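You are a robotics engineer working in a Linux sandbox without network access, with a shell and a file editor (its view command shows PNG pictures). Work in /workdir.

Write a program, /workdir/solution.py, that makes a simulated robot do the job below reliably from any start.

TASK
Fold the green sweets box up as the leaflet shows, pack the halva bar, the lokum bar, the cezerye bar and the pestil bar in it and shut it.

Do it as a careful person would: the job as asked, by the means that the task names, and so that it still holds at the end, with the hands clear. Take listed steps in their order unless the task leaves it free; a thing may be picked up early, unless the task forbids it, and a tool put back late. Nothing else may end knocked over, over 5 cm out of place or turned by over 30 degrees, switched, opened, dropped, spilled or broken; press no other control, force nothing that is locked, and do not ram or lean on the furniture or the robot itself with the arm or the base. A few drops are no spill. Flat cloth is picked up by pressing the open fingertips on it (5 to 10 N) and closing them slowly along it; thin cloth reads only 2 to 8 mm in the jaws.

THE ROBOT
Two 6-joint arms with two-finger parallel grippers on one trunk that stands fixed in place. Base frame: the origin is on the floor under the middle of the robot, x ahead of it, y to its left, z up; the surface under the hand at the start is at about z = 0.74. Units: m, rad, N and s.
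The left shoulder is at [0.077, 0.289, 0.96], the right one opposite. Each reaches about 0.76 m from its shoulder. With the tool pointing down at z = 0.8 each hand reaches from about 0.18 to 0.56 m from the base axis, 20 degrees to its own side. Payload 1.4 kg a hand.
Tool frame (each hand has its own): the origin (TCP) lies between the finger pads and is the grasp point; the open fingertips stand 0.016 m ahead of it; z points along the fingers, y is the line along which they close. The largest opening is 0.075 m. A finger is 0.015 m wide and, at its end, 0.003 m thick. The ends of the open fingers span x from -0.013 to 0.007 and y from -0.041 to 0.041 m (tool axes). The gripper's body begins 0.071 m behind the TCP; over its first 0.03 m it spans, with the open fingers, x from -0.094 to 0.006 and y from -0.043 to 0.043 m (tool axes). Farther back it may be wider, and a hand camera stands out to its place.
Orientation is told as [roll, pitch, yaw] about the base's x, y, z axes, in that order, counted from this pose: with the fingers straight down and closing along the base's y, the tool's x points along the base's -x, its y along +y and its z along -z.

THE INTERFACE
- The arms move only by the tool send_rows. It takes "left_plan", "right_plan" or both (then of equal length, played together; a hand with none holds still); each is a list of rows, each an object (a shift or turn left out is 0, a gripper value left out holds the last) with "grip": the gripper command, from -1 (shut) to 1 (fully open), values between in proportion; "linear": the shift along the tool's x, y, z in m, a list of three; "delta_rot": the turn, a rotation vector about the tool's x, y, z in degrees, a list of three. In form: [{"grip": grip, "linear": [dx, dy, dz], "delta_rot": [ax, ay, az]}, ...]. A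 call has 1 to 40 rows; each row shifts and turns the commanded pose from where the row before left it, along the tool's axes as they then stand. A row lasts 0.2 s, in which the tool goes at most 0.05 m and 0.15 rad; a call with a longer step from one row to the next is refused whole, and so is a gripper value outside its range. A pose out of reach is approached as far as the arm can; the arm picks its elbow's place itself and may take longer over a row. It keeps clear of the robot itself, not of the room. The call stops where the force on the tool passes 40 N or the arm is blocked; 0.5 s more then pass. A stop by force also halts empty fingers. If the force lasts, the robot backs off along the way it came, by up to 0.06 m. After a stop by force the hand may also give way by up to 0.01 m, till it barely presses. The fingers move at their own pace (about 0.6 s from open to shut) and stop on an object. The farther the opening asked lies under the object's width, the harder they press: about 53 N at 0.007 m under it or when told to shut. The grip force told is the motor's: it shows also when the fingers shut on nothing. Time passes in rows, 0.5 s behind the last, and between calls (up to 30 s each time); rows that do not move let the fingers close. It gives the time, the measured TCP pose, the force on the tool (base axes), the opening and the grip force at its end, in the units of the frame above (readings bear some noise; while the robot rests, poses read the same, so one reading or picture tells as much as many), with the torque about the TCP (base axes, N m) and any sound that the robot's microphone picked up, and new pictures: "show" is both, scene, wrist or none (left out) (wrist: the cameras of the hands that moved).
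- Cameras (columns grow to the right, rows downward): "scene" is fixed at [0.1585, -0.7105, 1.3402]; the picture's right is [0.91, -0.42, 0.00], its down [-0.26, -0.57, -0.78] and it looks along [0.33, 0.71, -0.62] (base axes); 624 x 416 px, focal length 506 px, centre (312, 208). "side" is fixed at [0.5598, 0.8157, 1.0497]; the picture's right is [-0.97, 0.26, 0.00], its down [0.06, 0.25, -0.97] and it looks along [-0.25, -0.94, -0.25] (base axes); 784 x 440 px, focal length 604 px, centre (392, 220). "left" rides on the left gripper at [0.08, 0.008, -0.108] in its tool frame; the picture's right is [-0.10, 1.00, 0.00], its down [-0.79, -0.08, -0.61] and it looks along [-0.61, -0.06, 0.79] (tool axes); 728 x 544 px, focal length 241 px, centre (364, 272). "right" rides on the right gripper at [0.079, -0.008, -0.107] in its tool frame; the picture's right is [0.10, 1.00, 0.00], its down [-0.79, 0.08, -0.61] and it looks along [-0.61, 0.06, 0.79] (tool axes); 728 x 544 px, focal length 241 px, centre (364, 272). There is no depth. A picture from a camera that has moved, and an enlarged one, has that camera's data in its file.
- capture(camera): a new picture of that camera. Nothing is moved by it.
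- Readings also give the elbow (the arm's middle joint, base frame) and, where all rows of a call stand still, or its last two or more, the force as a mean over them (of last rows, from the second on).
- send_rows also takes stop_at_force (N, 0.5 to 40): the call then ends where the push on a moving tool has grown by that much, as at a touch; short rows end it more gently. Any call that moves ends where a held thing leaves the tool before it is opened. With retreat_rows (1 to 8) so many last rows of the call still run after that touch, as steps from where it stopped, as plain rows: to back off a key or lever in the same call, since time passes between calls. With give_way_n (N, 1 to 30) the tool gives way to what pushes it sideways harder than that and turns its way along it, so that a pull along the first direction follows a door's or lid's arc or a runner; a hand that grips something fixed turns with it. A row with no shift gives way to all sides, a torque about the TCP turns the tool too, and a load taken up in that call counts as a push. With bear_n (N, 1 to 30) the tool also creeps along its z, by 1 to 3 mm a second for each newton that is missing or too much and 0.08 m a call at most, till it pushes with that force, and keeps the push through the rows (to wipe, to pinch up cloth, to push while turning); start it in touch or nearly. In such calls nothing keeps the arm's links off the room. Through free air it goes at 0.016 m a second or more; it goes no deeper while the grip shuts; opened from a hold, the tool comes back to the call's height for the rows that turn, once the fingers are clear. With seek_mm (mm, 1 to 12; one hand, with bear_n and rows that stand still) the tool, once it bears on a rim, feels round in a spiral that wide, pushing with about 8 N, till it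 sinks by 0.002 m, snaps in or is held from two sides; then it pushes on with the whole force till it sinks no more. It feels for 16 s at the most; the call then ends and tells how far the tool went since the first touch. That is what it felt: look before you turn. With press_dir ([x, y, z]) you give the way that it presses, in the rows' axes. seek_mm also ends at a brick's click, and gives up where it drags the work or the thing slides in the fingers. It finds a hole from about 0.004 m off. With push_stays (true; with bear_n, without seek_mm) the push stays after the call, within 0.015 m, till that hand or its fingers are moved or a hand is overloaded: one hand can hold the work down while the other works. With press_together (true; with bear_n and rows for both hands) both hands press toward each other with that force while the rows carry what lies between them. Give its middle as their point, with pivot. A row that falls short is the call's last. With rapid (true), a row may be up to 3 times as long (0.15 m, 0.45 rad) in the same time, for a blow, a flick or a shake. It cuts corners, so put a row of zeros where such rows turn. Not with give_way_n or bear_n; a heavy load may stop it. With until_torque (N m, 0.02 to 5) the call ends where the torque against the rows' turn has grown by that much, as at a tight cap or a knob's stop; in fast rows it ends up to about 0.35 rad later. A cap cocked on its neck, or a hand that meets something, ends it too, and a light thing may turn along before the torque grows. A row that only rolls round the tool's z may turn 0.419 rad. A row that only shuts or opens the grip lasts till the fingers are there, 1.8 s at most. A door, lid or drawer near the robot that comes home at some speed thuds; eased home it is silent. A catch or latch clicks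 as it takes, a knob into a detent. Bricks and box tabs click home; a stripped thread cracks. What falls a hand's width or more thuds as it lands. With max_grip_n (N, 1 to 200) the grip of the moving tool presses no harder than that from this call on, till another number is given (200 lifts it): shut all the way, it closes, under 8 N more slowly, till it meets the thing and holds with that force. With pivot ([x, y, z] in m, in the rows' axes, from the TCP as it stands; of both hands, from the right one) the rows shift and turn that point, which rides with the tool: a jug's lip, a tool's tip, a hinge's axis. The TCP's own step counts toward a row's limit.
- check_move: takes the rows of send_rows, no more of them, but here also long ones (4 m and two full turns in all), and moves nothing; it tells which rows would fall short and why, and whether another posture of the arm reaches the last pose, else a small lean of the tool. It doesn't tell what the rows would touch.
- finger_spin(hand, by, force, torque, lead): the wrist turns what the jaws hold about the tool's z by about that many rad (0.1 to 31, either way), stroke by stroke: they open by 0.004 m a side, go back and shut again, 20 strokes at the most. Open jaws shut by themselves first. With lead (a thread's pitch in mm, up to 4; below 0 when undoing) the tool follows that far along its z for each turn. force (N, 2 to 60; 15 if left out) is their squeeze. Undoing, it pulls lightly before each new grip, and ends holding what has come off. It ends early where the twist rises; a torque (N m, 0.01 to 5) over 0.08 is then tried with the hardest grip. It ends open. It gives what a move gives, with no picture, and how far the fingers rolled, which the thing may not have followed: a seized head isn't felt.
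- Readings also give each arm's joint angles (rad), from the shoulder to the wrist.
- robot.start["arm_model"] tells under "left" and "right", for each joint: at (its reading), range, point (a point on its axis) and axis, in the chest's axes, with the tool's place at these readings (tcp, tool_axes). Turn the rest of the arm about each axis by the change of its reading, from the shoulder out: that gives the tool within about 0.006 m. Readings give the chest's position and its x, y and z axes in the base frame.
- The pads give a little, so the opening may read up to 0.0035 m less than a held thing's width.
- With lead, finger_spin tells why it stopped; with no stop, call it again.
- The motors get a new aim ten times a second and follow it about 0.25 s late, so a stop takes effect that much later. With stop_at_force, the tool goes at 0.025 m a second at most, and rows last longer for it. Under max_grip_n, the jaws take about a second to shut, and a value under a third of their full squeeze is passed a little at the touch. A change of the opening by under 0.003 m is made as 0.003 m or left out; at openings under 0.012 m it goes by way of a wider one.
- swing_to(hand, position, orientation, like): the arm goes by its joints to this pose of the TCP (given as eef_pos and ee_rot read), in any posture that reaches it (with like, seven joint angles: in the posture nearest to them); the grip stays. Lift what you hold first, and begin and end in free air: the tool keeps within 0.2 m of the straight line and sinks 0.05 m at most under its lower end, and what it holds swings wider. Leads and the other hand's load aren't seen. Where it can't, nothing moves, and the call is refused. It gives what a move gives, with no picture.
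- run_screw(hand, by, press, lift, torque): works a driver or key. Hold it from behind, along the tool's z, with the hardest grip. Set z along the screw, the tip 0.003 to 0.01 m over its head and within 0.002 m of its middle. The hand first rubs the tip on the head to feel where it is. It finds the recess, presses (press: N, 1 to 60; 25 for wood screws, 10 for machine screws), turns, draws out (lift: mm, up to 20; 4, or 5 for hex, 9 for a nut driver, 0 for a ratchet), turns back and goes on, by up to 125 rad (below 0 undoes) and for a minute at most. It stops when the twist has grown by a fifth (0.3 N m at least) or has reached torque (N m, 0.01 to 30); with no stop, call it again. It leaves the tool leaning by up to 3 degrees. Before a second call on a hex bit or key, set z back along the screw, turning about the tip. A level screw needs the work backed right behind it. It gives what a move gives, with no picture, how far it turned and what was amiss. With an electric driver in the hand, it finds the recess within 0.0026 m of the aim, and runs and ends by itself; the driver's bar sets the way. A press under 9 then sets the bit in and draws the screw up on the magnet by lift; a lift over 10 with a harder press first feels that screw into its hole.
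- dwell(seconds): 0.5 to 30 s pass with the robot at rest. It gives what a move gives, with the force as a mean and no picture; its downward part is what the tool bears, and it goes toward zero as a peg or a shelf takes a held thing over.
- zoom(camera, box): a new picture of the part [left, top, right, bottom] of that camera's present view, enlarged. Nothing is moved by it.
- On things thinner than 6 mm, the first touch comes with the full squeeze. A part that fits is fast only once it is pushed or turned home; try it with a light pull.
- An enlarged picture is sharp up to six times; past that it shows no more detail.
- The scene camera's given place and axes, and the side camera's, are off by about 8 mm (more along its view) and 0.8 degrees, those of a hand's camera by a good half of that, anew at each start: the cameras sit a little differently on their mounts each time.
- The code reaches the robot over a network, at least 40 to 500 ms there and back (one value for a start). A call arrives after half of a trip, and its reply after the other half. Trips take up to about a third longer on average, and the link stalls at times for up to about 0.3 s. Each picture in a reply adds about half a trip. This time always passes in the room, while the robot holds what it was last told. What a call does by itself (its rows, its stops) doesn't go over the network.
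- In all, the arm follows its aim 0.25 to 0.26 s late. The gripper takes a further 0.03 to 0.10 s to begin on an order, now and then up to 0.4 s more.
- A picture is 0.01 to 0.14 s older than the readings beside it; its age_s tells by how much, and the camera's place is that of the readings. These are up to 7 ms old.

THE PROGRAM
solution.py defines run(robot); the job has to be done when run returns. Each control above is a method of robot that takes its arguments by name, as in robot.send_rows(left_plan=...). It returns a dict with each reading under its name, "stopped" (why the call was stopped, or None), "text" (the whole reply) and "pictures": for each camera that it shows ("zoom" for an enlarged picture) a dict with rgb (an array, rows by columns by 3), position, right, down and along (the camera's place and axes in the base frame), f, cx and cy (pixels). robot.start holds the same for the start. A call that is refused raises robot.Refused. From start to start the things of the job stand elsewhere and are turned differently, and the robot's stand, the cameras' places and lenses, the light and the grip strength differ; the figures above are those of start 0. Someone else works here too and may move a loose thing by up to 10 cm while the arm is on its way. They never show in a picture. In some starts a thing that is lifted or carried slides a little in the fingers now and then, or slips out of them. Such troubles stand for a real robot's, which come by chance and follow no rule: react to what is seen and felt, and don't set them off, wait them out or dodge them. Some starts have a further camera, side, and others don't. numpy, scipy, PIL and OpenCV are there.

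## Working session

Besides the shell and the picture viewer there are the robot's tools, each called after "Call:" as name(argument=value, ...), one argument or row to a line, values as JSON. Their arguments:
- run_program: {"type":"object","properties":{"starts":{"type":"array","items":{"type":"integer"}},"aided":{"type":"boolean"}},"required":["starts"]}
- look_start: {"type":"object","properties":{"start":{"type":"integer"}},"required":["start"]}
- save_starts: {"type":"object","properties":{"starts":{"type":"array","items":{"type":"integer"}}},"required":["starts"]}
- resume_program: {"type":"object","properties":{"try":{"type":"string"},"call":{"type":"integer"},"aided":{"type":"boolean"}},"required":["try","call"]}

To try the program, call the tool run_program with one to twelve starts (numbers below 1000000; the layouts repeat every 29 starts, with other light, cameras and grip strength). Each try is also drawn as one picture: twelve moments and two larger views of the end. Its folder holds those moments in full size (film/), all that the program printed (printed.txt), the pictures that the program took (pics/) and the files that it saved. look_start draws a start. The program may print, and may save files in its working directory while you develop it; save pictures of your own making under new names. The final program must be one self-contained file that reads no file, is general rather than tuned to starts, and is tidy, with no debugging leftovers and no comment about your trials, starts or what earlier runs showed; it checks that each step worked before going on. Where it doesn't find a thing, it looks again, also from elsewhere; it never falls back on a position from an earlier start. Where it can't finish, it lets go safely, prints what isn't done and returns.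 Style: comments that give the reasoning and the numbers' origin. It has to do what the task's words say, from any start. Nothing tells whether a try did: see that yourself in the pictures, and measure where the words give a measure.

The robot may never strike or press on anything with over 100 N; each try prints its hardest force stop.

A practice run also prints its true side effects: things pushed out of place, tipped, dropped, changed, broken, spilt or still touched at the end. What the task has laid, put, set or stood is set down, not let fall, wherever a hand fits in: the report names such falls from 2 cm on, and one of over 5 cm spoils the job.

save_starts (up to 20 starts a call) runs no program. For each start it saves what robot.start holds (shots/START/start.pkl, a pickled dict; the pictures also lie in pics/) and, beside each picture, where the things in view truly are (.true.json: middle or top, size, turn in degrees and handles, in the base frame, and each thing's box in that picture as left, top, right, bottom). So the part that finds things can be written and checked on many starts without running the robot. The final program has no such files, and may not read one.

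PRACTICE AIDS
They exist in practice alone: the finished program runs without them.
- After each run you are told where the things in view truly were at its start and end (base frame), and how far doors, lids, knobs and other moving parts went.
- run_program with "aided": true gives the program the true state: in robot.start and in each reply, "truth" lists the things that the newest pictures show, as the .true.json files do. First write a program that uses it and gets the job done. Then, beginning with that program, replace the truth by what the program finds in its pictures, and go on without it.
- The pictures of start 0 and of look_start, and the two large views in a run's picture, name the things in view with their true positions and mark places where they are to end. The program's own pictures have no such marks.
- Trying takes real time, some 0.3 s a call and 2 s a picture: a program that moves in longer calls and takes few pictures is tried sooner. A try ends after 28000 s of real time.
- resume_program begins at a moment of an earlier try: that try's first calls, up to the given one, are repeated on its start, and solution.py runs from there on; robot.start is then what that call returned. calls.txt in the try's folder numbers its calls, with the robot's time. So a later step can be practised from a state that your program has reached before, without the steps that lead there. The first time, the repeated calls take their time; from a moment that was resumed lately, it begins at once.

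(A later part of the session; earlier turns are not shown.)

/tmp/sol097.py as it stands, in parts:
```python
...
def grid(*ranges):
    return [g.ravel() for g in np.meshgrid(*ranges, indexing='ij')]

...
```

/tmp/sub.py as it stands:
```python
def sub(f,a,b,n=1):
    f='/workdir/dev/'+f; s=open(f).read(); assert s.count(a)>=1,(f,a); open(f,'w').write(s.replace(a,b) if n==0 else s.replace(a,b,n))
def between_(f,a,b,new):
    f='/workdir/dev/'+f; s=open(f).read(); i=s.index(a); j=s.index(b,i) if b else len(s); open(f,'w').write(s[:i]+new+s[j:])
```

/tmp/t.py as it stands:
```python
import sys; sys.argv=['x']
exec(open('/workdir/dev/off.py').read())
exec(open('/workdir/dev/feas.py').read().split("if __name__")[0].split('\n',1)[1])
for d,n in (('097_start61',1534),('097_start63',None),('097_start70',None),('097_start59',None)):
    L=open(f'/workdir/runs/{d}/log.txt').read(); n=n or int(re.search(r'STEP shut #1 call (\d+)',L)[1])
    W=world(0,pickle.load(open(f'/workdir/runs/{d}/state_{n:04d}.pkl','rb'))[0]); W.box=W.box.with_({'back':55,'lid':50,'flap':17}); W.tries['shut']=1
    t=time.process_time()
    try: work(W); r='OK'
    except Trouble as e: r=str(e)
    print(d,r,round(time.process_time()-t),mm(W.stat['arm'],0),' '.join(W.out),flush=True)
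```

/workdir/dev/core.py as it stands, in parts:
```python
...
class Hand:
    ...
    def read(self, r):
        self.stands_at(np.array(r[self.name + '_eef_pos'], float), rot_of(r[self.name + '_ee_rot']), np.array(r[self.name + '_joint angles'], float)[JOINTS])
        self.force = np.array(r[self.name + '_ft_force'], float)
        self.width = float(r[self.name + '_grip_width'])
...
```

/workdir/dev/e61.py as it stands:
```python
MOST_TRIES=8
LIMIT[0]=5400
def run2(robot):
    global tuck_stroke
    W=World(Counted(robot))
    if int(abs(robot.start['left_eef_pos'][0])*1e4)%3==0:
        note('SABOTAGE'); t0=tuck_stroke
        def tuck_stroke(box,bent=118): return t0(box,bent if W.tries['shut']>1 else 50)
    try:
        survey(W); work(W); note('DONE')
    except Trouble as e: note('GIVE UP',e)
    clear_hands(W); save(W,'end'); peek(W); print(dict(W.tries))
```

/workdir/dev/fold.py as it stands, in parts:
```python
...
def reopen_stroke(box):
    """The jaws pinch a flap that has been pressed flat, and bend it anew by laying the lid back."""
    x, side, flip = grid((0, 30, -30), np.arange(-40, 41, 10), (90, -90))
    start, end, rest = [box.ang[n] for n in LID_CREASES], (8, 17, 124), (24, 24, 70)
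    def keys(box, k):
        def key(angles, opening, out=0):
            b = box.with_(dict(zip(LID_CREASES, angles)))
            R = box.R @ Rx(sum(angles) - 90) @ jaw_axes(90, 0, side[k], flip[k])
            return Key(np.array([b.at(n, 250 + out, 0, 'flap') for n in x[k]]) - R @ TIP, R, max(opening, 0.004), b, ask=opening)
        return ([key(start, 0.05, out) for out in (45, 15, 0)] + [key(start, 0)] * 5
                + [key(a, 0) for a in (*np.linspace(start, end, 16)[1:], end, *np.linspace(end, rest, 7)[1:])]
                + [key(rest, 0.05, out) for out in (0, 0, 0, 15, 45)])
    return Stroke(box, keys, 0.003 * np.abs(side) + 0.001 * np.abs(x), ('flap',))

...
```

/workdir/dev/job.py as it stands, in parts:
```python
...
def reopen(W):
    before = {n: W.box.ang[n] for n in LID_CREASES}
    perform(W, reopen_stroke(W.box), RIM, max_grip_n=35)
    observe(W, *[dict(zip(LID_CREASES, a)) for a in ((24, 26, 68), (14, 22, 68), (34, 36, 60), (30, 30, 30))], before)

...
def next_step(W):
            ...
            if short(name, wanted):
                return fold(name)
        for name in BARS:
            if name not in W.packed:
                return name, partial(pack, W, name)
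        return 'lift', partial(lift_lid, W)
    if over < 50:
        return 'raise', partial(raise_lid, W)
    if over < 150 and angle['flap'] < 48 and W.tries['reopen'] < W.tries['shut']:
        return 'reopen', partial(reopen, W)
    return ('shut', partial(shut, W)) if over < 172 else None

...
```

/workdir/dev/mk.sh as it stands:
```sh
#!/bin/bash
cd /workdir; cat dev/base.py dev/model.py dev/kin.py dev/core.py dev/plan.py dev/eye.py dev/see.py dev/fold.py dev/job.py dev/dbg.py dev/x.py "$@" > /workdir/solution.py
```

```bash
cd /workdir; cat > /tmp/e.py <<'E'
exec(open('/tmp/sub.py').read())
sub('fold.py',"(8, 17, 124), (24, 24, 70)","(3, 9, 122), (20, 22, 70)")
sub('fold.py',"x, side, flip = grid((0, 30, -30), np.arange(-40, 41, 10), (90, -90))\n    start, end","x, side, flip = grid((0, 30, -30), np.arange(-60, 61, 10), (90, -90))\n    start, end")
sub('job.py',"W.tries['reopen'] < W.tries['shut']","W.tries['reopen'] < 2 * W.tries['shut']")
sub('job.py',"((24, 26, 68), (14, 22, 68), (34, 36, 60), (30, 30, 30))","((20, 24, 68), (12, 18, 68), (32, 34, 60), (28, 28, 30))")
E
python3 /tmp/e.py; dev/mk.sh dev/e61.py; cd dev; OMP_NUM_THREADS=1 timeout 500 python3 /tmp/t.py; cd ..; dev/mk.sh dev/e61.py
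```

```text
097_start61 OK 27 22.0 | reopen l0.99 | raise l0.98 | shut l0.93 TUCK 1.01
097_start63 OK 31 24.0 | reopen S(1,-0,5) r1.15 l0.8 | raise l1.0 | shut l0.93 TUCK 1.01
097_start70 OK 24 35.0 | reopen l0.83 | raise l0.99 | shut l0.93 TUCK 1.01
097_start59 OK 27 31.0 | reopen l1.0 | raise l0.97 | shut l0.91 TUCK 1.01
```

Call:
run_program(
  starts=[61,62,66,87,89,94,96,97,101,104,106,107],
  aided=true,
)

```text
start 61: the program ran to its end; ended at 2019 s after 1315 calls; force stops 0; side effects: none; picture: runs/100_start61/film.png
truly, at the start (base frame, m): green sweets box middle [0.29, 0.01, 0.741], turned 22.0 degrees; halva bar middle [0.227, 0.35, 0.749], turned 7.0 degrees; green sweets box inside top [0.289, 0.011, 0.743], turned 22.0 degrees; lokum bar middle [0.401, 0.345, 0.749], turned 165.0 degrees; cezerye bar middle [0.194, -0.262, 0.749], turned 146.0 degrees; pestil bar middle [0.43, -0.252, 0.749], turned -24.0 degrees; green sweets box wall top middle [0.334, -0.097, 0.741], turned to -0.0 degrees (shut 90.0, open 0.0); green sweets box inner wall middle [0.343, -0.12, 0.741], turned to -0.0 degrees (shut 90.0, open 0.0); green sweets box front wall middle [0.324, -0.073, 0.741], turned to -0.0 degrees (shut 90.0, open 0.0); green sweets box left front ear middle [0.214, -0.12, 0.741], turned to -0.0 degrees (shut 90.0, open 0.0); green sweets box right front ear middle [0.435, -0.03, 0.741], turned to -0.0 degrees (shut 90.0, open 0.0); green sweets box left side middle [0.18, -0.035, 0.741], turned to 0.0 degrees (shut 90.0, open 0.0); green sweets box right back ear middle [0.366, 0.137, 0.741], turned to 0.0 degrees (shut 90.0, open 0.0); green sweets box back wall middle [0.256, 0.093, 0.741], turned to -0.0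 degrees (shut 90.0, open 0.0); green sweets box right lid wing middle [0.324, 0.214, 0.741], turned to 0.0 degrees (shut 90.0, open 0.0); green sweets box lid middle [0.224, 0.17, 0.741], turned to -0.0 degrees (shut 90.0, open 0.0)
truly, at the end (base frame, m): green sweets box middle [0.432, -0.014, 0.741], turned 7.0 degrees; green sweets box inside top [0.432, -0.013, 0.743], turned 7.0 degrees; pestil bar middle [0.372, -0.018, 0.752], turned 97.0 degrees; green sweets box wall top middle [0.44, -0.077, 0.787], turned to 90.1 degrees (shut 90.0, open 0.0); green sweets box front wall middle [0.44, -0.081, 0.764], turned to 89.3 degrees (shut 90.0, open 0.0); green sweets box back wall middle [0.423, 0.053, 0.764], turned to 87.3 degrees (shut 90.0, open 0.0); green sweets box inner wall middle [0.439, -0.074, 0.764], turned to 89.0 degrees (shut 90.0, open 0.0); green sweets box lid flap middle [0.439, -0.069, 0.766], turned to 85.8 degrees (shut 90.0, open 0.0); green sweets box left side middle [0.336, -0.027, 0.764], turned to 89.5 degrees (shut 90.0, open 0.0); green sweets box left lid wing middle [0.34, -0.021, 0.768], turned to 90.2 degrees (shut 90.0, open 0.0); green sweets box lid middle [0.431, -0.007, 0.785], turned to 93.8 degrees (shut 90.0, open 0.0); green sweets box right front ear middle [0.508, -0.069, 0.764], turned to 89.6 degrees (shut 90.0, open 0.0); green sweets box right lid wing middle [0.523, 0.002, 0.769], turned to 88.4 degrees (shut 90.0, open 0.0); green sweets box right side middle [0.528, -0.002, 0.764], turned to 89.4 degrees (shut 90.0, open 0.0)
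truly, parts that move: green sweets box wall top turns from 90 (shut) to 0 (open) degrees: -0 at the start, -0 to 92.1 on the way, 90.1 at the end; green sweets box inner wall turns from 90 (shut) to 0 (open) degrees: -0 at the start, -0 to 127.1 on the way, 89 at the end; green sweets box front wall turns from 90 (shut) to 0 (open) degrees: -0 at the start, -0.1 to 90.7 on the way, 89.3 at the end; green sweets box left front ear turns from 90 (shut) to 0 (open) degrees: -0 at the start, -19.3 to 155.4 on the way, 89.6 at the end; green sweets box right front ear turns from 90 (shut) to 0 (open) degrees: -0 at the start, -50.8 to 156.7 on the way, 89.6 at the end; green sweets box left side turns from 90 (shut) to 0 (open) degrees: 0 at the start, 0 to 138.9 on the way, 89.5 at the end; green sweets box right back ear turns from 90 (shut) to 0 (open) degrees: 0 at the start, -50.8 to 165.1 on the way, 89.1 at the end; green sweets box back wall turns from 90 (shut) to 0 (open) degrees: -0 at the start, -0.4 to 90.6 on the way, 87.3 at the end
{'side+ edge': 1, 'side+': 1, 'side- edge': 1, 'side-': 2, 'fear+': 1, 'fear-': 1, 'bear+': 1, 'bear-': 1, 'side- upright': 1, 'inner edge': 1, 'front': 1, 'roll': 1, 'flap edge': 2, 'flap': 1, 'wing+ edge': 1, 'wing+': 1, 'wing- edge': 1, 'wing-': 1, 'halva': 2, 'lokum': 2, 'cezerye': 2, 'pestil': 1, 'lift': 1, 'raise': 1, 'shut': 2}

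start 62: the program ran to its end; ended at 2896 s after 1810 calls; force stops 0; side effects: none; picture: runs/100_start62/film.png
truly, at the start (base frame, m): green sweets box middle [0.32, 0.022, 0.741], turned 20.0 degrees; halva bar middle [0.332, 0.346, 0.749], turned -179.0 degrees; green sweets box inside top [0.319, 0.024, 0.743], turned 20.0 degrees; lokum bar middle [0.516, 0.29, 0.749], turned 154.0 degrees; cezerye bar middle [0.223, -0.355, 0.749], turned -102.0 degrees; pestil bar middle [0.42, -0.276, 0.749], turned 19.0 degrees; green sweets box right lid wing middle [0.36, 0.225, 0.741], turned to 0.0 degrees (shut 90.0, open 0.0); green sweets box right back ear middle [0.4, 0.147, 0.741], turned to 0.0 degrees (shut 90.0, open 0.0); green sweets box lid middle [0.259, 0.185, 0.741], turned to -0.0 degrees (shut 90.0, open 0.0); green sweets box back wall middle [0.289, 0.106, 0.741], turned to -0.0 degrees (shut 90.0, open 0.0); green sweets box lid flap middle [0.232, 0.259, 0.741], turned to 0.0 degrees (shut 90.0, open 0.0); green sweets box right side middle [0.431, 0.064, 0.741], turned to 0.0 degrees (shut 90.0, open 0.0); green sweets box left front ear middle [0.24, -0.105, 0.741], turned to -0.0 degrees (shut 90.0, open 0.0); green sweets box left lid wing middle [0.156, 0.15, 0.741], turned to 0.0 degrees (shut 90.0, open 0.0); green sweets box left side middle [0.208, -0.019, 0.741], turned to 0.0 degrees (shut 90.0, open 0.0); green sweets box front wall middle [0.351, -0.061, 0.741], turned to -0.0 degrees (shut 90.0, open 0.0)
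truly, at the end (base frame, m): green sweets box middle [0.315, -0.057, 0.741], turned -4.0 degrees; halva bar middle [0.378, -0.076, 0.752], turned 88.0 degrees; green sweets box inside top [0.315, -0.055, 0.743], turned -4.0 degrees; lokum bar middle [0.338, -0.073, 0.752], turned 84.0 degrees; cezerye bar middle [0.299, -0.071, 0.752], turned -95.0 degrees; pestil bar middle [0.255, -0.068, 0.752], turned 85.0 degrees; green sweets box wall top middle [0.311, -0.121, 0.787], turned to 88.5 degrees (shut 90.0, open 0.0); green sweets box front wall middle [0.311, -0.124, 0.764], turned to 89.3 degrees (shut 90.0, open 0.0); green sweets box inner wall middle [0.311, -0.117, 0.765], turned to 90.6 degrees (shut 90.0, open 0.0); green sweets box right front ear middle [0.379, -0.125, 0.764], turned to 89.6 degrees (shut 90.0, open 0.0); green sweets box lid flap middle [0.319, 0.0, 0.909], turned to 43.8 degrees (shut 90.0, open 0.0); green sweets box right side middle [0.412, -0.064, 0.764], turned to 89.9 degrees (shut 90.0, open 0.0); green sweets box left side middle [0.219, -0.05, 0.764], turned to 89.5 degrees (shut 90.0, open 0.0); green sweets box lid middle [0.321, 0.026, 0.837], turned to 48.6 degrees (shut 90.0, open 0.0); green sweets box left lid wing middle [0.227, 0.016, 0.837], turned to 87.5 degrees (shut 90.0, open 0.0); green sweets box right lid wing middle [0.412, 0.003, 0.837], turned to 87.6 degrees (shut 90.0, open 0.0)
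truly, parts that move: green sweets box right lid wing turns from 90 (shut) to 0 (open) degrees: 0 at the start, 0 to 161.4 on the way, 87.6 at the end; green sweets box right back ear turns from 90 (shut) to 0 (open) degrees: 0 at the start, -39.9 to 161.1 on the way, 89.2 at the end; green sweets box lid turns from 90 (shut) to 0 (open) degrees: -0 at the start, -0.1 to 91.3 on the way, 48.6 at the end; green sweets box back wall turns from 90 (shut) to 0 (open) degrees: -0 at the start, -0.4 to 90.7 on the way, 51.7 at the end; green sweets box lid flap turns from 90 (shut) to 0 (open) degrees: 0 at the start, -39.4 to 125.3 on the way, 43.8 at the end; green sweets box right side turns from 90 (shut) to 0 (open) degrees: 0 at the start, 0 to 147.1 on the way, 89.9 at the end; green sweets box left front ear turns from 90 (shut) to 0 (open) degrees: -0 at the start, -20.6 to 155.5 on the way, 89.6 at the end; green sweets box left lid wing turns from 90 (shut) to 0 (open) degrees: 0 at the start, 0 to 158.5 on the way, 87.5 at the end
{'side+ edge': 1, 'side+': 1, 'side- edge': 1, 'side-': 2, 'fear+': 1, 'fear-': 1, 'bear+': 1, 'bear-': 1, 'side+ upright': 1, 'side- upright': 1, 'inner edge': 1, 'front': 1, 'roll': 1, 'flap edge': 2, 'flap': 2, 'wing+ edge': 1, 'wing+': 1, 'wing- edge': 1, 'wing-': 1, 'halva': 1, 'lokum': 1, 'cezerye': 1, 'pestil': 1, 'lift': 1, 'raise': 4, 'shut': 5, 'reopen': 8}

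start 66: the program ran to its end; ended at 2087 s after 1377 calls; force stops 1, the hardest at 40 N; side effects: gb lokum was dropped, not set down; lokum bar was let fall 5 cm into its place; picture: runs/100_start66/film.png
truly, at the start (base frame, m): green sweets box middle [0.271, 0.104, 0.741], turned 28.0 degrees; halva bar middle [0.246, 0.457, 0.749], turned -128.0 degrees; green sweets box inside top [0.27, 0.106, 0.743], turned 28.0 degrees; lokum bar middle [0.309, 0.372, 0.749], turned -176.0 degrees; cezerye bar middle [0.217, -0.242, 0.749], turned -153.0 degrees; pestil bar middle [0.392, -0.223, 0.749], turned -116.0 degrees; green sweets box left front ear middle [0.21, -0.033, 0.741], turned to -0.0 degrees (shut 90.0, open 0.0); green sweets box wall top middle [0.326, 0.003, 0.741], turned to -0.0 degrees (shut 90.0, open 0.0); green sweets box inner wall middle [0.338, -0.019, 0.741], turned to -0.0 degrees (shut 90.0, open 0.0); green sweets box front wall middle [0.313, 0.026, 0.741], turned to -0.0 degrees (shut 90.0, open 0.0); green sweets box right lid wing middle [0.282, 0.311, 0.741], turned to 0.0 degrees (shut 90.0, open 0.0); green sweets box left side middle [0.166, 0.048, 0.741], turned to 0.0 degrees (shut 90.0, open 0.0); green sweets box right back ear middle [0.333, 0.239, 0.741], turned to 0.0 degrees (shut 90.0, open 0.0); green sweets box right front ear middle [0.419, 0.08, 0.741], turned to -0.0 degrees (shut 90.0, open 0.0); green sweets box lid middle [0.188, 0.257, 0.741], turned to -0.0 degrees (shut 90.0, open 0.0); green sweets box right side middle [0.375, 0.161, 0.741], turned to 0.0 degrees (shut 90.0, open 0.0)
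truly, at the end (base frame, m): green sweets box middle [0.386, 0.081, 0.741], turned -20.0 degrees; halva bar middle [0.44, 0.059, 0.752], turned 70.0 degrees; green sweets box inside top [0.386, 0.083, 0.743], turned -20.0 degrees; lokum bar middle [0.342, 0.397, 0.756], turned -147.0 degrees; cezerye bar middle [0.217, -0.242, 0.749], turned -153.0 degrees; pestil bar middle [0.392, -0.223, 0.749], turned -116.0 degrees; green sweets box left lid wing middle [0.36, 0.278, 0.758], turned to 93.1 degrees (shut 90.0, open 0.0); green sweets box left back ear middle [0.34, 0.165, 0.764], turned to 89.7 degrees (shut 90.0, open 0.0); green sweets box lid flap middle [0.467, 0.307, 0.759], turned to 73.1 degrees (shut 90.0, open 0.0); green sweets box lid middle [0.444, 0.244, 0.742], turned to 0.0 degrees (shut 90.0, open 0.0); green sweets box left side middle [0.295, 0.114, 0.764], turned to 89.6 degrees (shut 90.0, open 0.0); green sweets box back wall middle [0.416, 0.165, 0.741], turned to 0.0 degrees (shut 90.0, open 0.0); green sweets box right lid wing middle [0.532, 0.216, 0.758], turned to 90.6 degrees (shut 90.0, open 0.0); green sweets box right back ear middle [0.473, 0.116, 0.763], turned to 91.2 degrees (shut 90.0, open 0.0); green sweets box wall top middle [0.364, 0.022, 0.787], turned to 88.6 degrees (shut 90.0, open 0.0); green sweets box inner wall middle [0.365, 0.025, 0.765], turned to 90.5 degrees (shut 90.0, open 0.0)
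truly, parts that move: green sweets box left front ear turns from 90 (shut) to 0 (open) degrees: -0 at the start, -16.1 to 155 on the way, 89.6 at the end; green sweets box wall top turns from 90 (shut) to 0 (open) degrees: -0 at the start, -0 to 93 on the way, 88.6 at the end; green sweets box inner wall turns from 90 (shut) to 0 (open) degrees: -0 at the start, -0.1 to 124.7 on the way, 90.5 at the end; green sweets box front wall turns from 90 (shut) to 0 (open) degrees: -0 at the start, -0.1 to 91.2 on the way, 89.3 at the end; green sweets box right lid wing turns from 90 (shut) to 0 (open) degrees: 0 at the start, 0 to 160.3 on the way, 90.6 at the end; green sweets box left side turns from 90 (shut) to 0 (open) degrees: 0 at the start, 0 to 140.3 on the way, 89.6 at the end; green sweets box right back ear turns from 90 (shut) to 0 (open) degrees: 0 at the start, -13.9 to 157.6 on the way, 91.2 at the end; green sweets box right front ear turns from 90 (shut) to 0 (open) degrees: -0 at the start, -13.9 to 158.9 on the way, 89.6 at the end
{'side+ edge': 1, 'side+': 2, 'side- edge': 1, 'side-': 2, 'fear+': 1, 'fear-': 1, 'bear+': 2, 'bear-': 1, 'side- upright': 1, 'inner edge': 2, 'front': 1, 'roll': 1, 'flap edge': 3, 'flap': 1, 'wing+ edge': 2, 'wing+': 2, 'wing- edge': 2, 'wing-': 2, 'halva': 1, 'lokum': 8}

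start 87: the program ran to its end; ended at 1866 s after 1225 calls; force stops 0; side effects: none; picture: runs/100_start87/film.png
truly, at the start (base frame, m): green sweets box middle [0.334, -0.073, 0.741], turned 21.0 degrees; halva bar middle [0.301, 0.329, 0.749], turned 162.0 degrees; green sweets box inside top [0.333, -0.072, 0.743], turned 21.0 degrees; lokum bar middle [0.517, 0.267, 0.749], turned -113.0 degrees; cezerye bar middle [0.25, -0.306, 0.749], turned 104.0 degrees; pestil bar middle [0.412, -0.285, 0.749], turned 25.0 degrees; green sweets box lid middle [0.272, 0.089, 0.741], turned to -0.0 degrees (shut 90.0, open 0.0); green sweets box right lid wing middle [0.373, 0.13, 0.741], turned to 0.0 degrees (shut 90.0, open 0.0); green sweets box lid flap middle [0.244, 0.163, 0.741], turned to 0.0 degrees (shut 90.0, open 0.0); green sweets box back wall middle [0.302, 0.01, 0.741], turned to -0.0 degrees (shut 90.0, open 0.0); green sweets box right back ear middle [0.413, 0.052, 0.741], turned to 0.0 degrees (shut 90.0, open 0.0); green sweets box left front ear middle [0.255, -0.201, 0.741], turned to -0.0 degrees (shut 90.0, open 0.0); green sweets box front wall middle [0.365, -0.157, 0.741], turned to -0.0 degrees (shut 90.0, open 0.0); green sweets box left side middle [0.222, -0.116, 0.741], turned to 0.0 degrees (shut 90.0, open 0.0); green sweets box wall top middle [0.374, -0.181, 0.741], turned to -0.0 degrees (shut 90.0, open 0.0); green sweets box left lid wing middle [0.17, 0.053, 0.741], turned to 0.0 degrees (shut 90.0, open 0.0)
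truly, at the end (base frame, m): green sweets box middle [0.426, -0.057, 0.741], turned -2.0 degrees; green sweets box inside top [0.427, -0.055, 0.743], turned -2.0 degrees; pestil bar middle [0.366, -0.048, 0.752], turned 88.0 degrees; green sweets box wall top middle [0.424, -0.121, 0.787], turned to 89.9 degrees (shut 90.0, open 0.0); green sweets box front wall middle [0.424, -0.124, 0.764], turned to 89.3 degrees (shut 90.0, open 0.0); green sweets box inner wall middle [0.424, -0.117, 0.764], turned to 89.2 degrees (shut 90.0, open 0.0); green sweets box lid flap middle [0.424, -0.112, 0.768], turned to 86.4 degrees (shut 90.0, open 0.0); green sweets box left side middle [0.33, -0.053, 0.764], turned to 89.6 degrees (shut 90.0, open 0.0); green sweets box left lid wing middle [0.335, -0.049, 0.769], turned to 89.9 degrees (shut 90.0, open 0.0); green sweets box right front ear middle [0.492, -0.123, 0.764], turned to 89.6 degrees (shut 90.0, open 0.0); green sweets box lid middle [0.427, -0.05, 0.786], turned to 93.1 degrees (shut 90.0, open 0.0); green sweets box back wall middle [0.429, 0.011, 0.764], turned to 87.2 degrees (shut 90.0, open 0.0); green sweets box right lid wing middle [0.519, -0.056, 0.769], turned to 90.0 degrees (shut 90.0, open 0.0); green sweets box right side middle [0.523, -0.061, 0.764], turned to 89.3 degrees (shut 90.0, open 0.0); green sweets box right back ear middle [0.5, 0.004, 0.764], turned to 89.3 degrees (shut 90.0, open 0.0); leaflet middle [0.689, -0.125, 0.873], turned -83.0 degrees
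truly, parts that move: green sweets box lid turns from 90 (shut) to 0 (open) degrees: -0 at the start, -0.3 to 93.1 on the way, 93.1 at the end; green sweets box right lid wing turns from 90 (shut) to 0 (open) degrees: 0 at the start, 0 to 160.2 on the way, 90 at the end; green sweets box lid flap turns from 90 (shut) to 0 (open) degrees: 0 at the start, 0 to 132.8 on the way, 86.4 at the end; green sweets box back wall turns from 90 (shut) to 0 (open) degrees: -0 at the start, -0.6 to 90.6 on the way, 87.2 at the end; green sweets box right back ear turns from 90 (shut) to 0 (open) degrees: 0 at the start, -15.5 to 155.3 on the way, 89.3 at the end; green sweets box left front ear turns from 90 (shut) to 0 (open) degrees: -0 at the start, -31.4 to 157.7 on the way, 89.6 at the end; green sweets box front wall turns from 90 (shut) to 0 (open) degrees: -0 at the start, -0.1 to 90.7 on the way, 89.3 at the end; green sweets box left side turns from 90 (shut) to 0 (open) degrees: 0 at the start, 0 to 144.8 on the way, 89.6 at the end
{'side+ edge': 1, 'side+': 1, 'side- edge': 1, 'side-': 2, 'fear+': 1, 'fear-': 1, 'bear+': 1, 'bear-': 1, 'side+ upright': 1, 'side- upright': 1, 'inner edge': 1, 'front': 1, 'roll': 1, 'flap edge': 1, 'flap': 1, 'wing+ edge': 1, 'wing+': 2, 'wing- edge': 1, 'wing-': 2, 'halva': 1, 'lokum': 1, 'cezerye': 1, 'pestil': 1, 'lift': 1, 'raise': 1, 'shut': 1}

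start 89: the program ran to its end; ended at 3367 s after 1968 calls; force stops 0; side effects: none; picture: runs/100_start89/film.png
truly, at the start (base frame, m): green sweets box middle [0.333, -0.114, 0.741], turned -28.0 degrees; halva bar middle [0.206, 0.254, 0.749], turned 67.0 degrees; green sweets box inside top [0.333, -0.112, 0.743], turned -28.0 degrees; lokum bar middle [0.515, 0.259, 0.749], turned 33.0 degrees; cezerye bar middle [0.504, -0.294, 0.749], turned -96.0 degrees; pestil bar middle [0.396, -0.453, 0.749], turned -65.0 degrees; green sweets box front wall middle [0.291, -0.193, 0.741], turned to -0.0 degrees (shut 90.0, open 0.0); green sweets box left back ear middle [0.269, 0.02, 0.741], turned to 0.0 degrees (shut 90.0, open 0.0); green sweets box wall top middle [0.279, -0.215, 0.741], turned to -0.0 degrees (shut 90.0, open 0.0); green sweets box left lid wing middle [0.319, 0.093, 0.741], turned to 0.0 degrees (shut 90.0, open 0.0); green sweets box right front ear middle [0.395, -0.251, 0.741], turned to -0.0 degrees (shut 90.0, open 0.0); green sweets box inner wall middle [0.267, -0.238, 0.741], turned to 0.0 degrees (shut 90.0, open 0.0); green sweets box right side middle [0.438, -0.17, 0.741], turned to 0.0 degrees (shut 90.0, open 0.0); green sweets box left side middle [0.228, -0.058, 0.741], turned to 0.0 degrees (shut 90.0, open 0.0); green sweets box back wall middle [0.375, -0.035, 0.741], turned to -0.0 degrees (shut 90.0, open 0.0); green sweets box lid middle [0.414, 0.039, 0.741], turned to -0.0 degrees (shut 90.0, open 0.0)
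truly, at the end (base frame, m): green sweets box middle [0.354, -0.105, 0.741], turned 31.0 degrees; halva bar middle [0.415, -0.084, 0.752], turned 123.0 degrees; green sweets box inside top [0.353, -0.104, 0.743], turned 31.0 degrees; lokum bar middle [0.368, -0.087, 0.752], turned -57.0 degrees; cezerye bar middle [0.337, -0.111, 0.752], turned -59.0 degrees; pestil bar middle [0.31, -0.148, 0.752], turned 119.0 degrees; green sweets box wall top middle [0.387, -0.159, 0.787], turned to 83.4 degrees (shut 90.0, open 0.0); green sweets box left side middle [0.271, -0.156, 0.764], turned to 89.2 degrees (shut 90.0, open 0.0); green sweets box front wall middle [0.388, -0.162, 0.764], turned to 89.4 degrees (shut 90.0, open 0.0); green sweets box inner wall middle [0.385, -0.156, 0.765], turned to 95.6 degrees (shut 90.0, open 0.0); green sweets box right lid wing middle [0.372, 0.044, 0.828], turned to 84.8 degrees (shut 90.0, open 0.0); green sweets box lid flap middle [0.277, 0.021, 0.89], turned to 59.1 degrees (shut 90.0, open 0.0); green sweets box left back ear middle [0.26, -0.088, 0.764], turned to 90.0 degrees (shut 90.0, open 0.0); green sweets box left lid wing middle [0.212, -0.053, 0.828], turned to 85.0 degrees (shut 90.0, open 0.0); green sweets box right front ear middle [0.445, -0.124, 0.764], turned to 89.6 degrees (shut 90.0, open 0.0); green sweets box lid middle [0.285, 0.007, 0.819], turned to 37.1 degrees (shut 90.0, open 0.0)
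truly, parts that move: green sweets box front wall turns from 90 (shut) to 0 (open) degrees: -0 at the start, -0.1 to 90.7 on the way, 89.4 at the end; green sweets box left back ear turns from 90 (shut) to 0 (open) degrees: 0 at the start, -19.9 to 157.3 on the way, 90 at the end; green sweets box wall top turns from 90 (shut) to 0 (open) degrees: -0 at the start, -0 to 93.8 on the way, 83.4 at the end; green sweets box left lid wing turns from 90 (shut) to 0 (open) degrees: 0 at the start, 0 to 163.4 on the way, 85 at the end; green sweets box right front ear turns from 90 (shut) to 0 (open) degrees: -0 at the start, -15.4 to 155.3 on the way, 89.6 at the end; green sweets box inner wall turns from 90 (shut) to 0 (open) degrees: 0 at the start, 0 to 124.4 on the way, 95.6 at the end; green sweets box right side turns from 90 (shut) to 0 (open) degrees: 0 at the start, 0 to 137.5 on the way, 89.2 at the end; green sweets box left side turns from 90 (shut) to 0 (open) degrees: 0 at the start, 0 to 141.7 on the way, 89.2 at the end
{'side+ edge': 1, 'side+': 1, 'side- edge': 1, 'side-': 1, 'fear+': 1, 'fear-': 1, 'bear+': 1, 'bear-': 1, 'side+ upright': 1, 'side- upright': 1, 'inner edge': 1, 'front': 1, 'roll': 1, 'flap edge': 2, 'flap': 1, 'wing+ edge': 3, 'wing+': 2, 'wing- edge': 1, 'wing-': 3, 'halva': 4, 'lokum': 2, 'cezerye': 1, 'pestil': 1, 'lift': 1, 'raise': 7, 'shut': 4, 'reopen': 2}

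start 94: the program ran to its end; ended at 2194 s after 1411 calls; force stops 0; side effects: none; picture: runs/100_start94/film.png
truly, at the start (base frame, m): green sweets box middle [0.394, -0.186, 0.741], turned 9.0 degrees; halva bar middle [0.297, 0.228, 0.749], turned 61.0 degrees; green sweets box inside top [0.394, -0.184, 0.743], turned 9.0 degrees; lokum bar middle [0.627, 0.201, 0.749], turned -118.0 degrees; cezerye bar middle [0.319, -0.429, 0.749], turned -13.0 degrees; pestil bar middle [0.487, -0.405, 0.749], turned -77.0 degrees; green sweets box left lid wing middle [0.259, -0.029, 0.741], turned to 0.0 degrees (shut 90.0, open 0.0); green sweets box lid flap middle [0.354, 0.064, 0.741], turned to 0.0 degrees (shut 90.0, open 0.0); green sweets box lid middle [0.367, -0.015, 0.741], turned to -0.0 degrees (shut 90.0, open 0.0); green sweets box left back ear middle [0.263, -0.117, 0.741], turned to 0.0 degrees (shut 90.0, open 0.0); green sweets box back wall middle [0.38, -0.098, 0.741], turned to -0.0 degrees (shut 90.0, open 0.0); green sweets box right lid wing middle [0.473, 0.005, 0.741], turned to 0.0 degrees (shut 90.0, open 0.0); green sweets box left side middle [0.276, -0.205, 0.741], turned to 0.0 degrees (shut 90.0, open 0.0); green sweets box right back ear middle [0.497, -0.079, 0.741], turned to 0.0 degrees (shut 90.0, open 0.0); green sweets box left front ear middle [0.291, -0.295, 0.741], turned to -0.0 degrees (shut 90.0, open 0.0); green sweets box inner wall middle [0.416, -0.324, 0.741], turned to 0.0 degrees (shut 90.0, open 0.0)
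truly, at the end (base frame, m): green sweets box middle [0.374, -0.2, 0.741], turned -14.0 degrees; halva bar middle [0.438, -0.214, 0.752], turned 76.0 degrees; cezerye bar middle [0.357, -0.194, 0.752], turned -104.0 degrees; pestil bar middle [0.317, -0.183, 0.752], turned -104.0 degrees; green sweets box wall top middle [0.359, -0.262, 0.787], turned to 86.0 degrees (shut 90.0, open 0.0); green sweets box lid flap middle [0.361, -0.253, 0.781], turned to 90.4 degrees (shut 90.0, open 0.0); green sweets box left front ear middle [0.292, -0.246, 0.764], turned to 89.6 degrees (shut 90.0, open 0.0); green sweets box front wall middle [0.358, -0.265, 0.764], turned to 89.3 degrees (shut 90.0, open 0.0); green sweets box inner wall middle [0.36, -0.258, 0.765], turned to 93.1 degrees (shut 90.0, open 0.0); green sweets box lid middle [0.376, -0.192, 0.793], turned to 87.3 degrees (shut 90.0, open 0.0); green sweets box left lid wing middle [0.285, -0.175, 0.777], turned to 90.6 degrees (shut 90.0, open 0.0); green sweets box left side middle [0.28, -0.177, 0.764], turned to 89.1 degrees (shut 90.0, open 0.0); green sweets box right lid wing middle [0.464, -0.218, 0.777], turned to 90.3 degrees (shut 90.0, open 0.0); green sweets box left back ear middle [0.319, -0.122, 0.764], turned to 89.3 degrees (shut 90.0, open 0.0); green sweets box right side middle [0.468, -0.223, 0.764], turned to 89.6 degrees (shut 90.0, open 0.0); green sweets box back wall middle [0.39, -0.134, 0.764], turned to 86.6 degrees (shut 90.0, open 0.0)
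truly, parts that move: green sweets box left lid wing turns from 90 (shut) to 0 (open) degrees: 0 at the start, 0 to 160.3 on the way, 90.6 at the end; green sweets box lid flap turns from 90 (shut) to 0 (open) degrees: 0 at the start, 0 to 128.4 on the way, 90.4 at the end; green sweets box lid turns from 90 (shut) to 0 (open) degrees: -0 at the start, -0.6 to 88.9 on the way, 87.3 at the end; green sweets box left back ear turns from 90 (shut) to 0 (open) degrees: 0 at the start, -16.8 to 159.3 on the way, 89.3 at the end; green sweets box back wall turns from 90 (shut) to 0 (open) degrees: -0 at the start, -0.4 to 90.6 on the way, 86.6 at the end; green sweets box right lid wing turns from 90 (shut) to 0 (open) degrees: 0 at the start, 0 to 163 on the way, 90.3 at the end; green sweets box left side turns from 90 (shut) to 0 (open) degrees: 0 at the start, 0 to 139.2 on the way, 89.1 at the end; green sweets box right back ear turns from 90 (shut) to 0 (open) degrees: 0 at the start, -24.6 to 163.4 on the way, 91.3 at the end
{'side- edge': 1, 'side-': 2, 'side+ edge': 1, 'side+': 3, 'fear+': 2, 'fear-': 1, 'bear+': 1, 'bear-': 1, 'side+ upright': 1, 'side- upright': 1, 'inner edge': 1, 'front': 1, 'roll': 1, 'flap edge': 3, 'flap': 2, 'wing+ edge': 1, 'wing+': 1, 'wing- edge': 1, 'wing-': 2, 'halva': 1, 'lokum': 2, 'cezerye': 1, 'pestil': 1, 'lift': 6, 'raise': 1, 'shut': 1}

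start 96: the program ran to its end; ended at 3187 s after 1752 calls; force stops 1, the hardest at 41 N; side effects: none; picture: runs/100_start96/film.png
truly, at the start (base frame, m): green sweets box middle [0.361, -0.109, 0.741], turned -140.0 degrees; halva bar middle [0.289, 0.234, 0.749], turned -108.0 degrees; green sweets box inside top [0.362, -0.11, 0.743], turned -140.0 degrees; lokum bar middle [0.635, 0.156, 0.749], turned -15.0 degrees; cezerye bar middle [0.299, -0.319, 0.749], turned -2.0 degrees; pestil bar middle [0.474, -0.473, 0.749], turned 10.0 degrees; green sweets box right back ear middle [0.327, -0.253, 0.741], turned to 0.0 degrees (shut 90.0, open 0.0); green sweets box right side middle [0.27, -0.185, 0.741], turned to 0.0 degrees (shut 90.0, open 0.0); green sweets box back wall middle [0.419, -0.177, 0.741], turned to -0.0 degrees (shut 90.0, open 0.0); green sweets box right lid wing middle [0.391, -0.313, 0.741], turned to 0.0 degrees (shut 90.0, open 0.0); green sweets box inner wall middle [0.271, -0.001, 0.741], turned to 0.0 degrees (shut 90.0, open 0.0); green sweets box wall top middle [0.287, -0.021, 0.741], turned to -0.0 degrees (shut 90.0, open 0.0); green sweets box lid middle [0.473, -0.241, 0.741], turned to -0.0 degrees (shut 90.0, open 0.0); green sweets box front wall middle [0.304, -0.04, 0.741], turned to -0.0 degrees (shut 90.0, open 0.0); green sweets box right front ear middle [0.211, -0.115, 0.741], turned to -0.0 degrees (shut 90.0, open 0.0); green sweets box left front ear middle [0.393, 0.038, 0.741], turned to -0.0 degrees (shut 90.0, open 0.0)
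truly, at the end (base frame, m): green sweets box middle [0.314, -0.065, 0.741], turned -148.0 degrees; green sweets box right back ear middle [0.287, -0.156, 0.764], turned to 89.4 degrees (shut 90.0, open 0.0); green sweets box back wall middle [0.35, -0.122, 0.764], turned to 87.3 degrees (shut 90.0, open 0.0); green sweets box right lid wing middle [0.238, -0.118, 0.768], turned to 88.6 degrees (shut 90.0, open 0.0); green sweets box right side middle [0.232, -0.116, 0.764], turned to 89.7 degrees (shut 90.0, open 0.0); green sweets box lid middle [0.318, -0.071, 0.785], turned to 94.0 degrees (shut 90.0, open 0.0); green sweets box left back ear middle [0.408, -0.081, 0.764], turned to 89.4 degrees (shut 90.0, open 0.0); green sweets box wall top middle [0.28, -0.011, 0.787], turned to 90.3 degrees (shut 90.0, open 0.0); green sweets box lid flap middle [0.285, -0.018, 0.765], turned to 85.5 degrees (shut 90.0, open 0.0); green sweets box inner wall middle [0.282, -0.014, 0.764], turned to 88.8 degrees (shut 90.0, open 0.0); green sweets box left lid wing middle [0.395, -0.02, 0.768], turned to 89.1 degrees (shut 90.0, open 0.0); green sweets box front wall middle [0.279, -0.008, 0.764], turned to 89.3 degrees (shut 90.0, open 0.0); green sweets box left side middle [0.396, -0.014, 0.764], turned to 90.2 degrees (shut 90.0, open 0.0)
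truly, parts that move: green sweets box right back ear turns from 90 (shut) to 0 (open) degrees: 0 at the start, -21.4 to 155.2 on the way, 89.4 at the end; green sweets box right side turns from 90 (shut) to 0 (open) degrees: 0 at the start, 0 to 140.2 on the way, 89.7 at the end; green sweets box back wall turns from 90 (shut) to 0 (open) degrees: -0 at the start, -0.5 to 90.6 on the way, 87.3 at the end; green sweets box right lid wing turns from 90 (shut) to 0 (open) degrees: 0 at the start, 0 to 154.9 on the way, 88.6 at the end; green sweets box inner wall turns from 90 (shut) to 0 (open) degrees: 0 at the start, 0 to 128.1 on the way, 88.8 at the end; green sweets box wall top turns from 90 (shut) to 0 (open) degrees: -0 at the start, -0 to 92 on the way, 90.3 at the end; green sweets box lid turns from 90 (shut) to 0 (open) degrees: -0 at the start, -0.8 to 95.1 on the way, 94 at the end; green sweets box front wall turns from 90 (shut) to 0 (open) degrees: -0 at the start, -0.1 to 91 on the way, 89.3 at the end
{'side- edge': 2, 'side-': 2, 'side+ edge': 1, 'side+': 2, 'fear+': 2, 'fear-': 1, 'bear+': 2, 'bear-': 1, 'side- upright': 1, 'side+ upright': 1, 'inner edge': 1, 'front': 1, 'roll': 6, 'flap edge': 2, 'flap': 1, 'wing+ edge': 1, 'wing+': 1, 'wing- edge': 2, 'wing-': 4, 'halva': 1, 'lokum': 1, 'cezerye': 1, 'pestil': 1, 'lift': 1, 'raise': 1, 'shut': 1}

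start 97: the program ran to its end; ended at 2499 s after 1572 calls; force stops 0; side effects: none; picture: runs/100_start97/film.png
truly, at the start (base frame, m): green sweets box middle [0.274, -0.087, 0.741], turned 8.0 degrees; halva bar middle [0.289, 0.244, 0.749], turned 74.0 degrees; green sweets box inside top [0.274, -0.086, 0.743], turned 8.0 degrees; lokum bar middle [0.488, 0.239, 0.749], turned -68.0 degrees; cezerye bar middle [0.249, -0.402, 0.749], turned -151.0 degrees; pestil bar middle [0.36, -0.46, 0.749], turned -68.0 degrees; green sweets box lid middle [0.25, 0.084, 0.741], turned to -0.0 degrees (shut 90.0, open 0.0); green sweets box back wall middle [0.262, 0.001, 0.741], turned to -0.0 degrees (shut 90.0, open 0.0); green sweets box right lid wing middle [0.358, 0.102, 0.741], turned to 0.0 degrees (shut 90.0, open 0.0); green sweets box lid flap middle [0.239, 0.163, 0.741], turned to 0.0 degrees (shut 90.0, open 0.0); green sweets box right back ear middle [0.38, 0.017, 0.741], turned to 0.0 degrees (shut 90.0, open 0.0); green sweets box left lid wing middle [0.142, 0.072, 0.741], turned to 0.0 degrees (shut 90.0, open 0.0); green sweets box left back ear middle [0.144, -0.016, 0.741], turned to 0.0 degrees (shut 90.0, open 0.0); green sweets box inner wall middle [0.293, -0.227, 0.741], turned to 0.0 degrees (shut 90.0, open 0.0); green sweets box wall top middle [0.29, -0.201, 0.741], turned to -0.0 degrees (shut 90.0, open 0.0); green sweets box front wall middle [0.286, -0.176, 0.741], turned to -0.0 degrees (shut 90.0, open 0.0)
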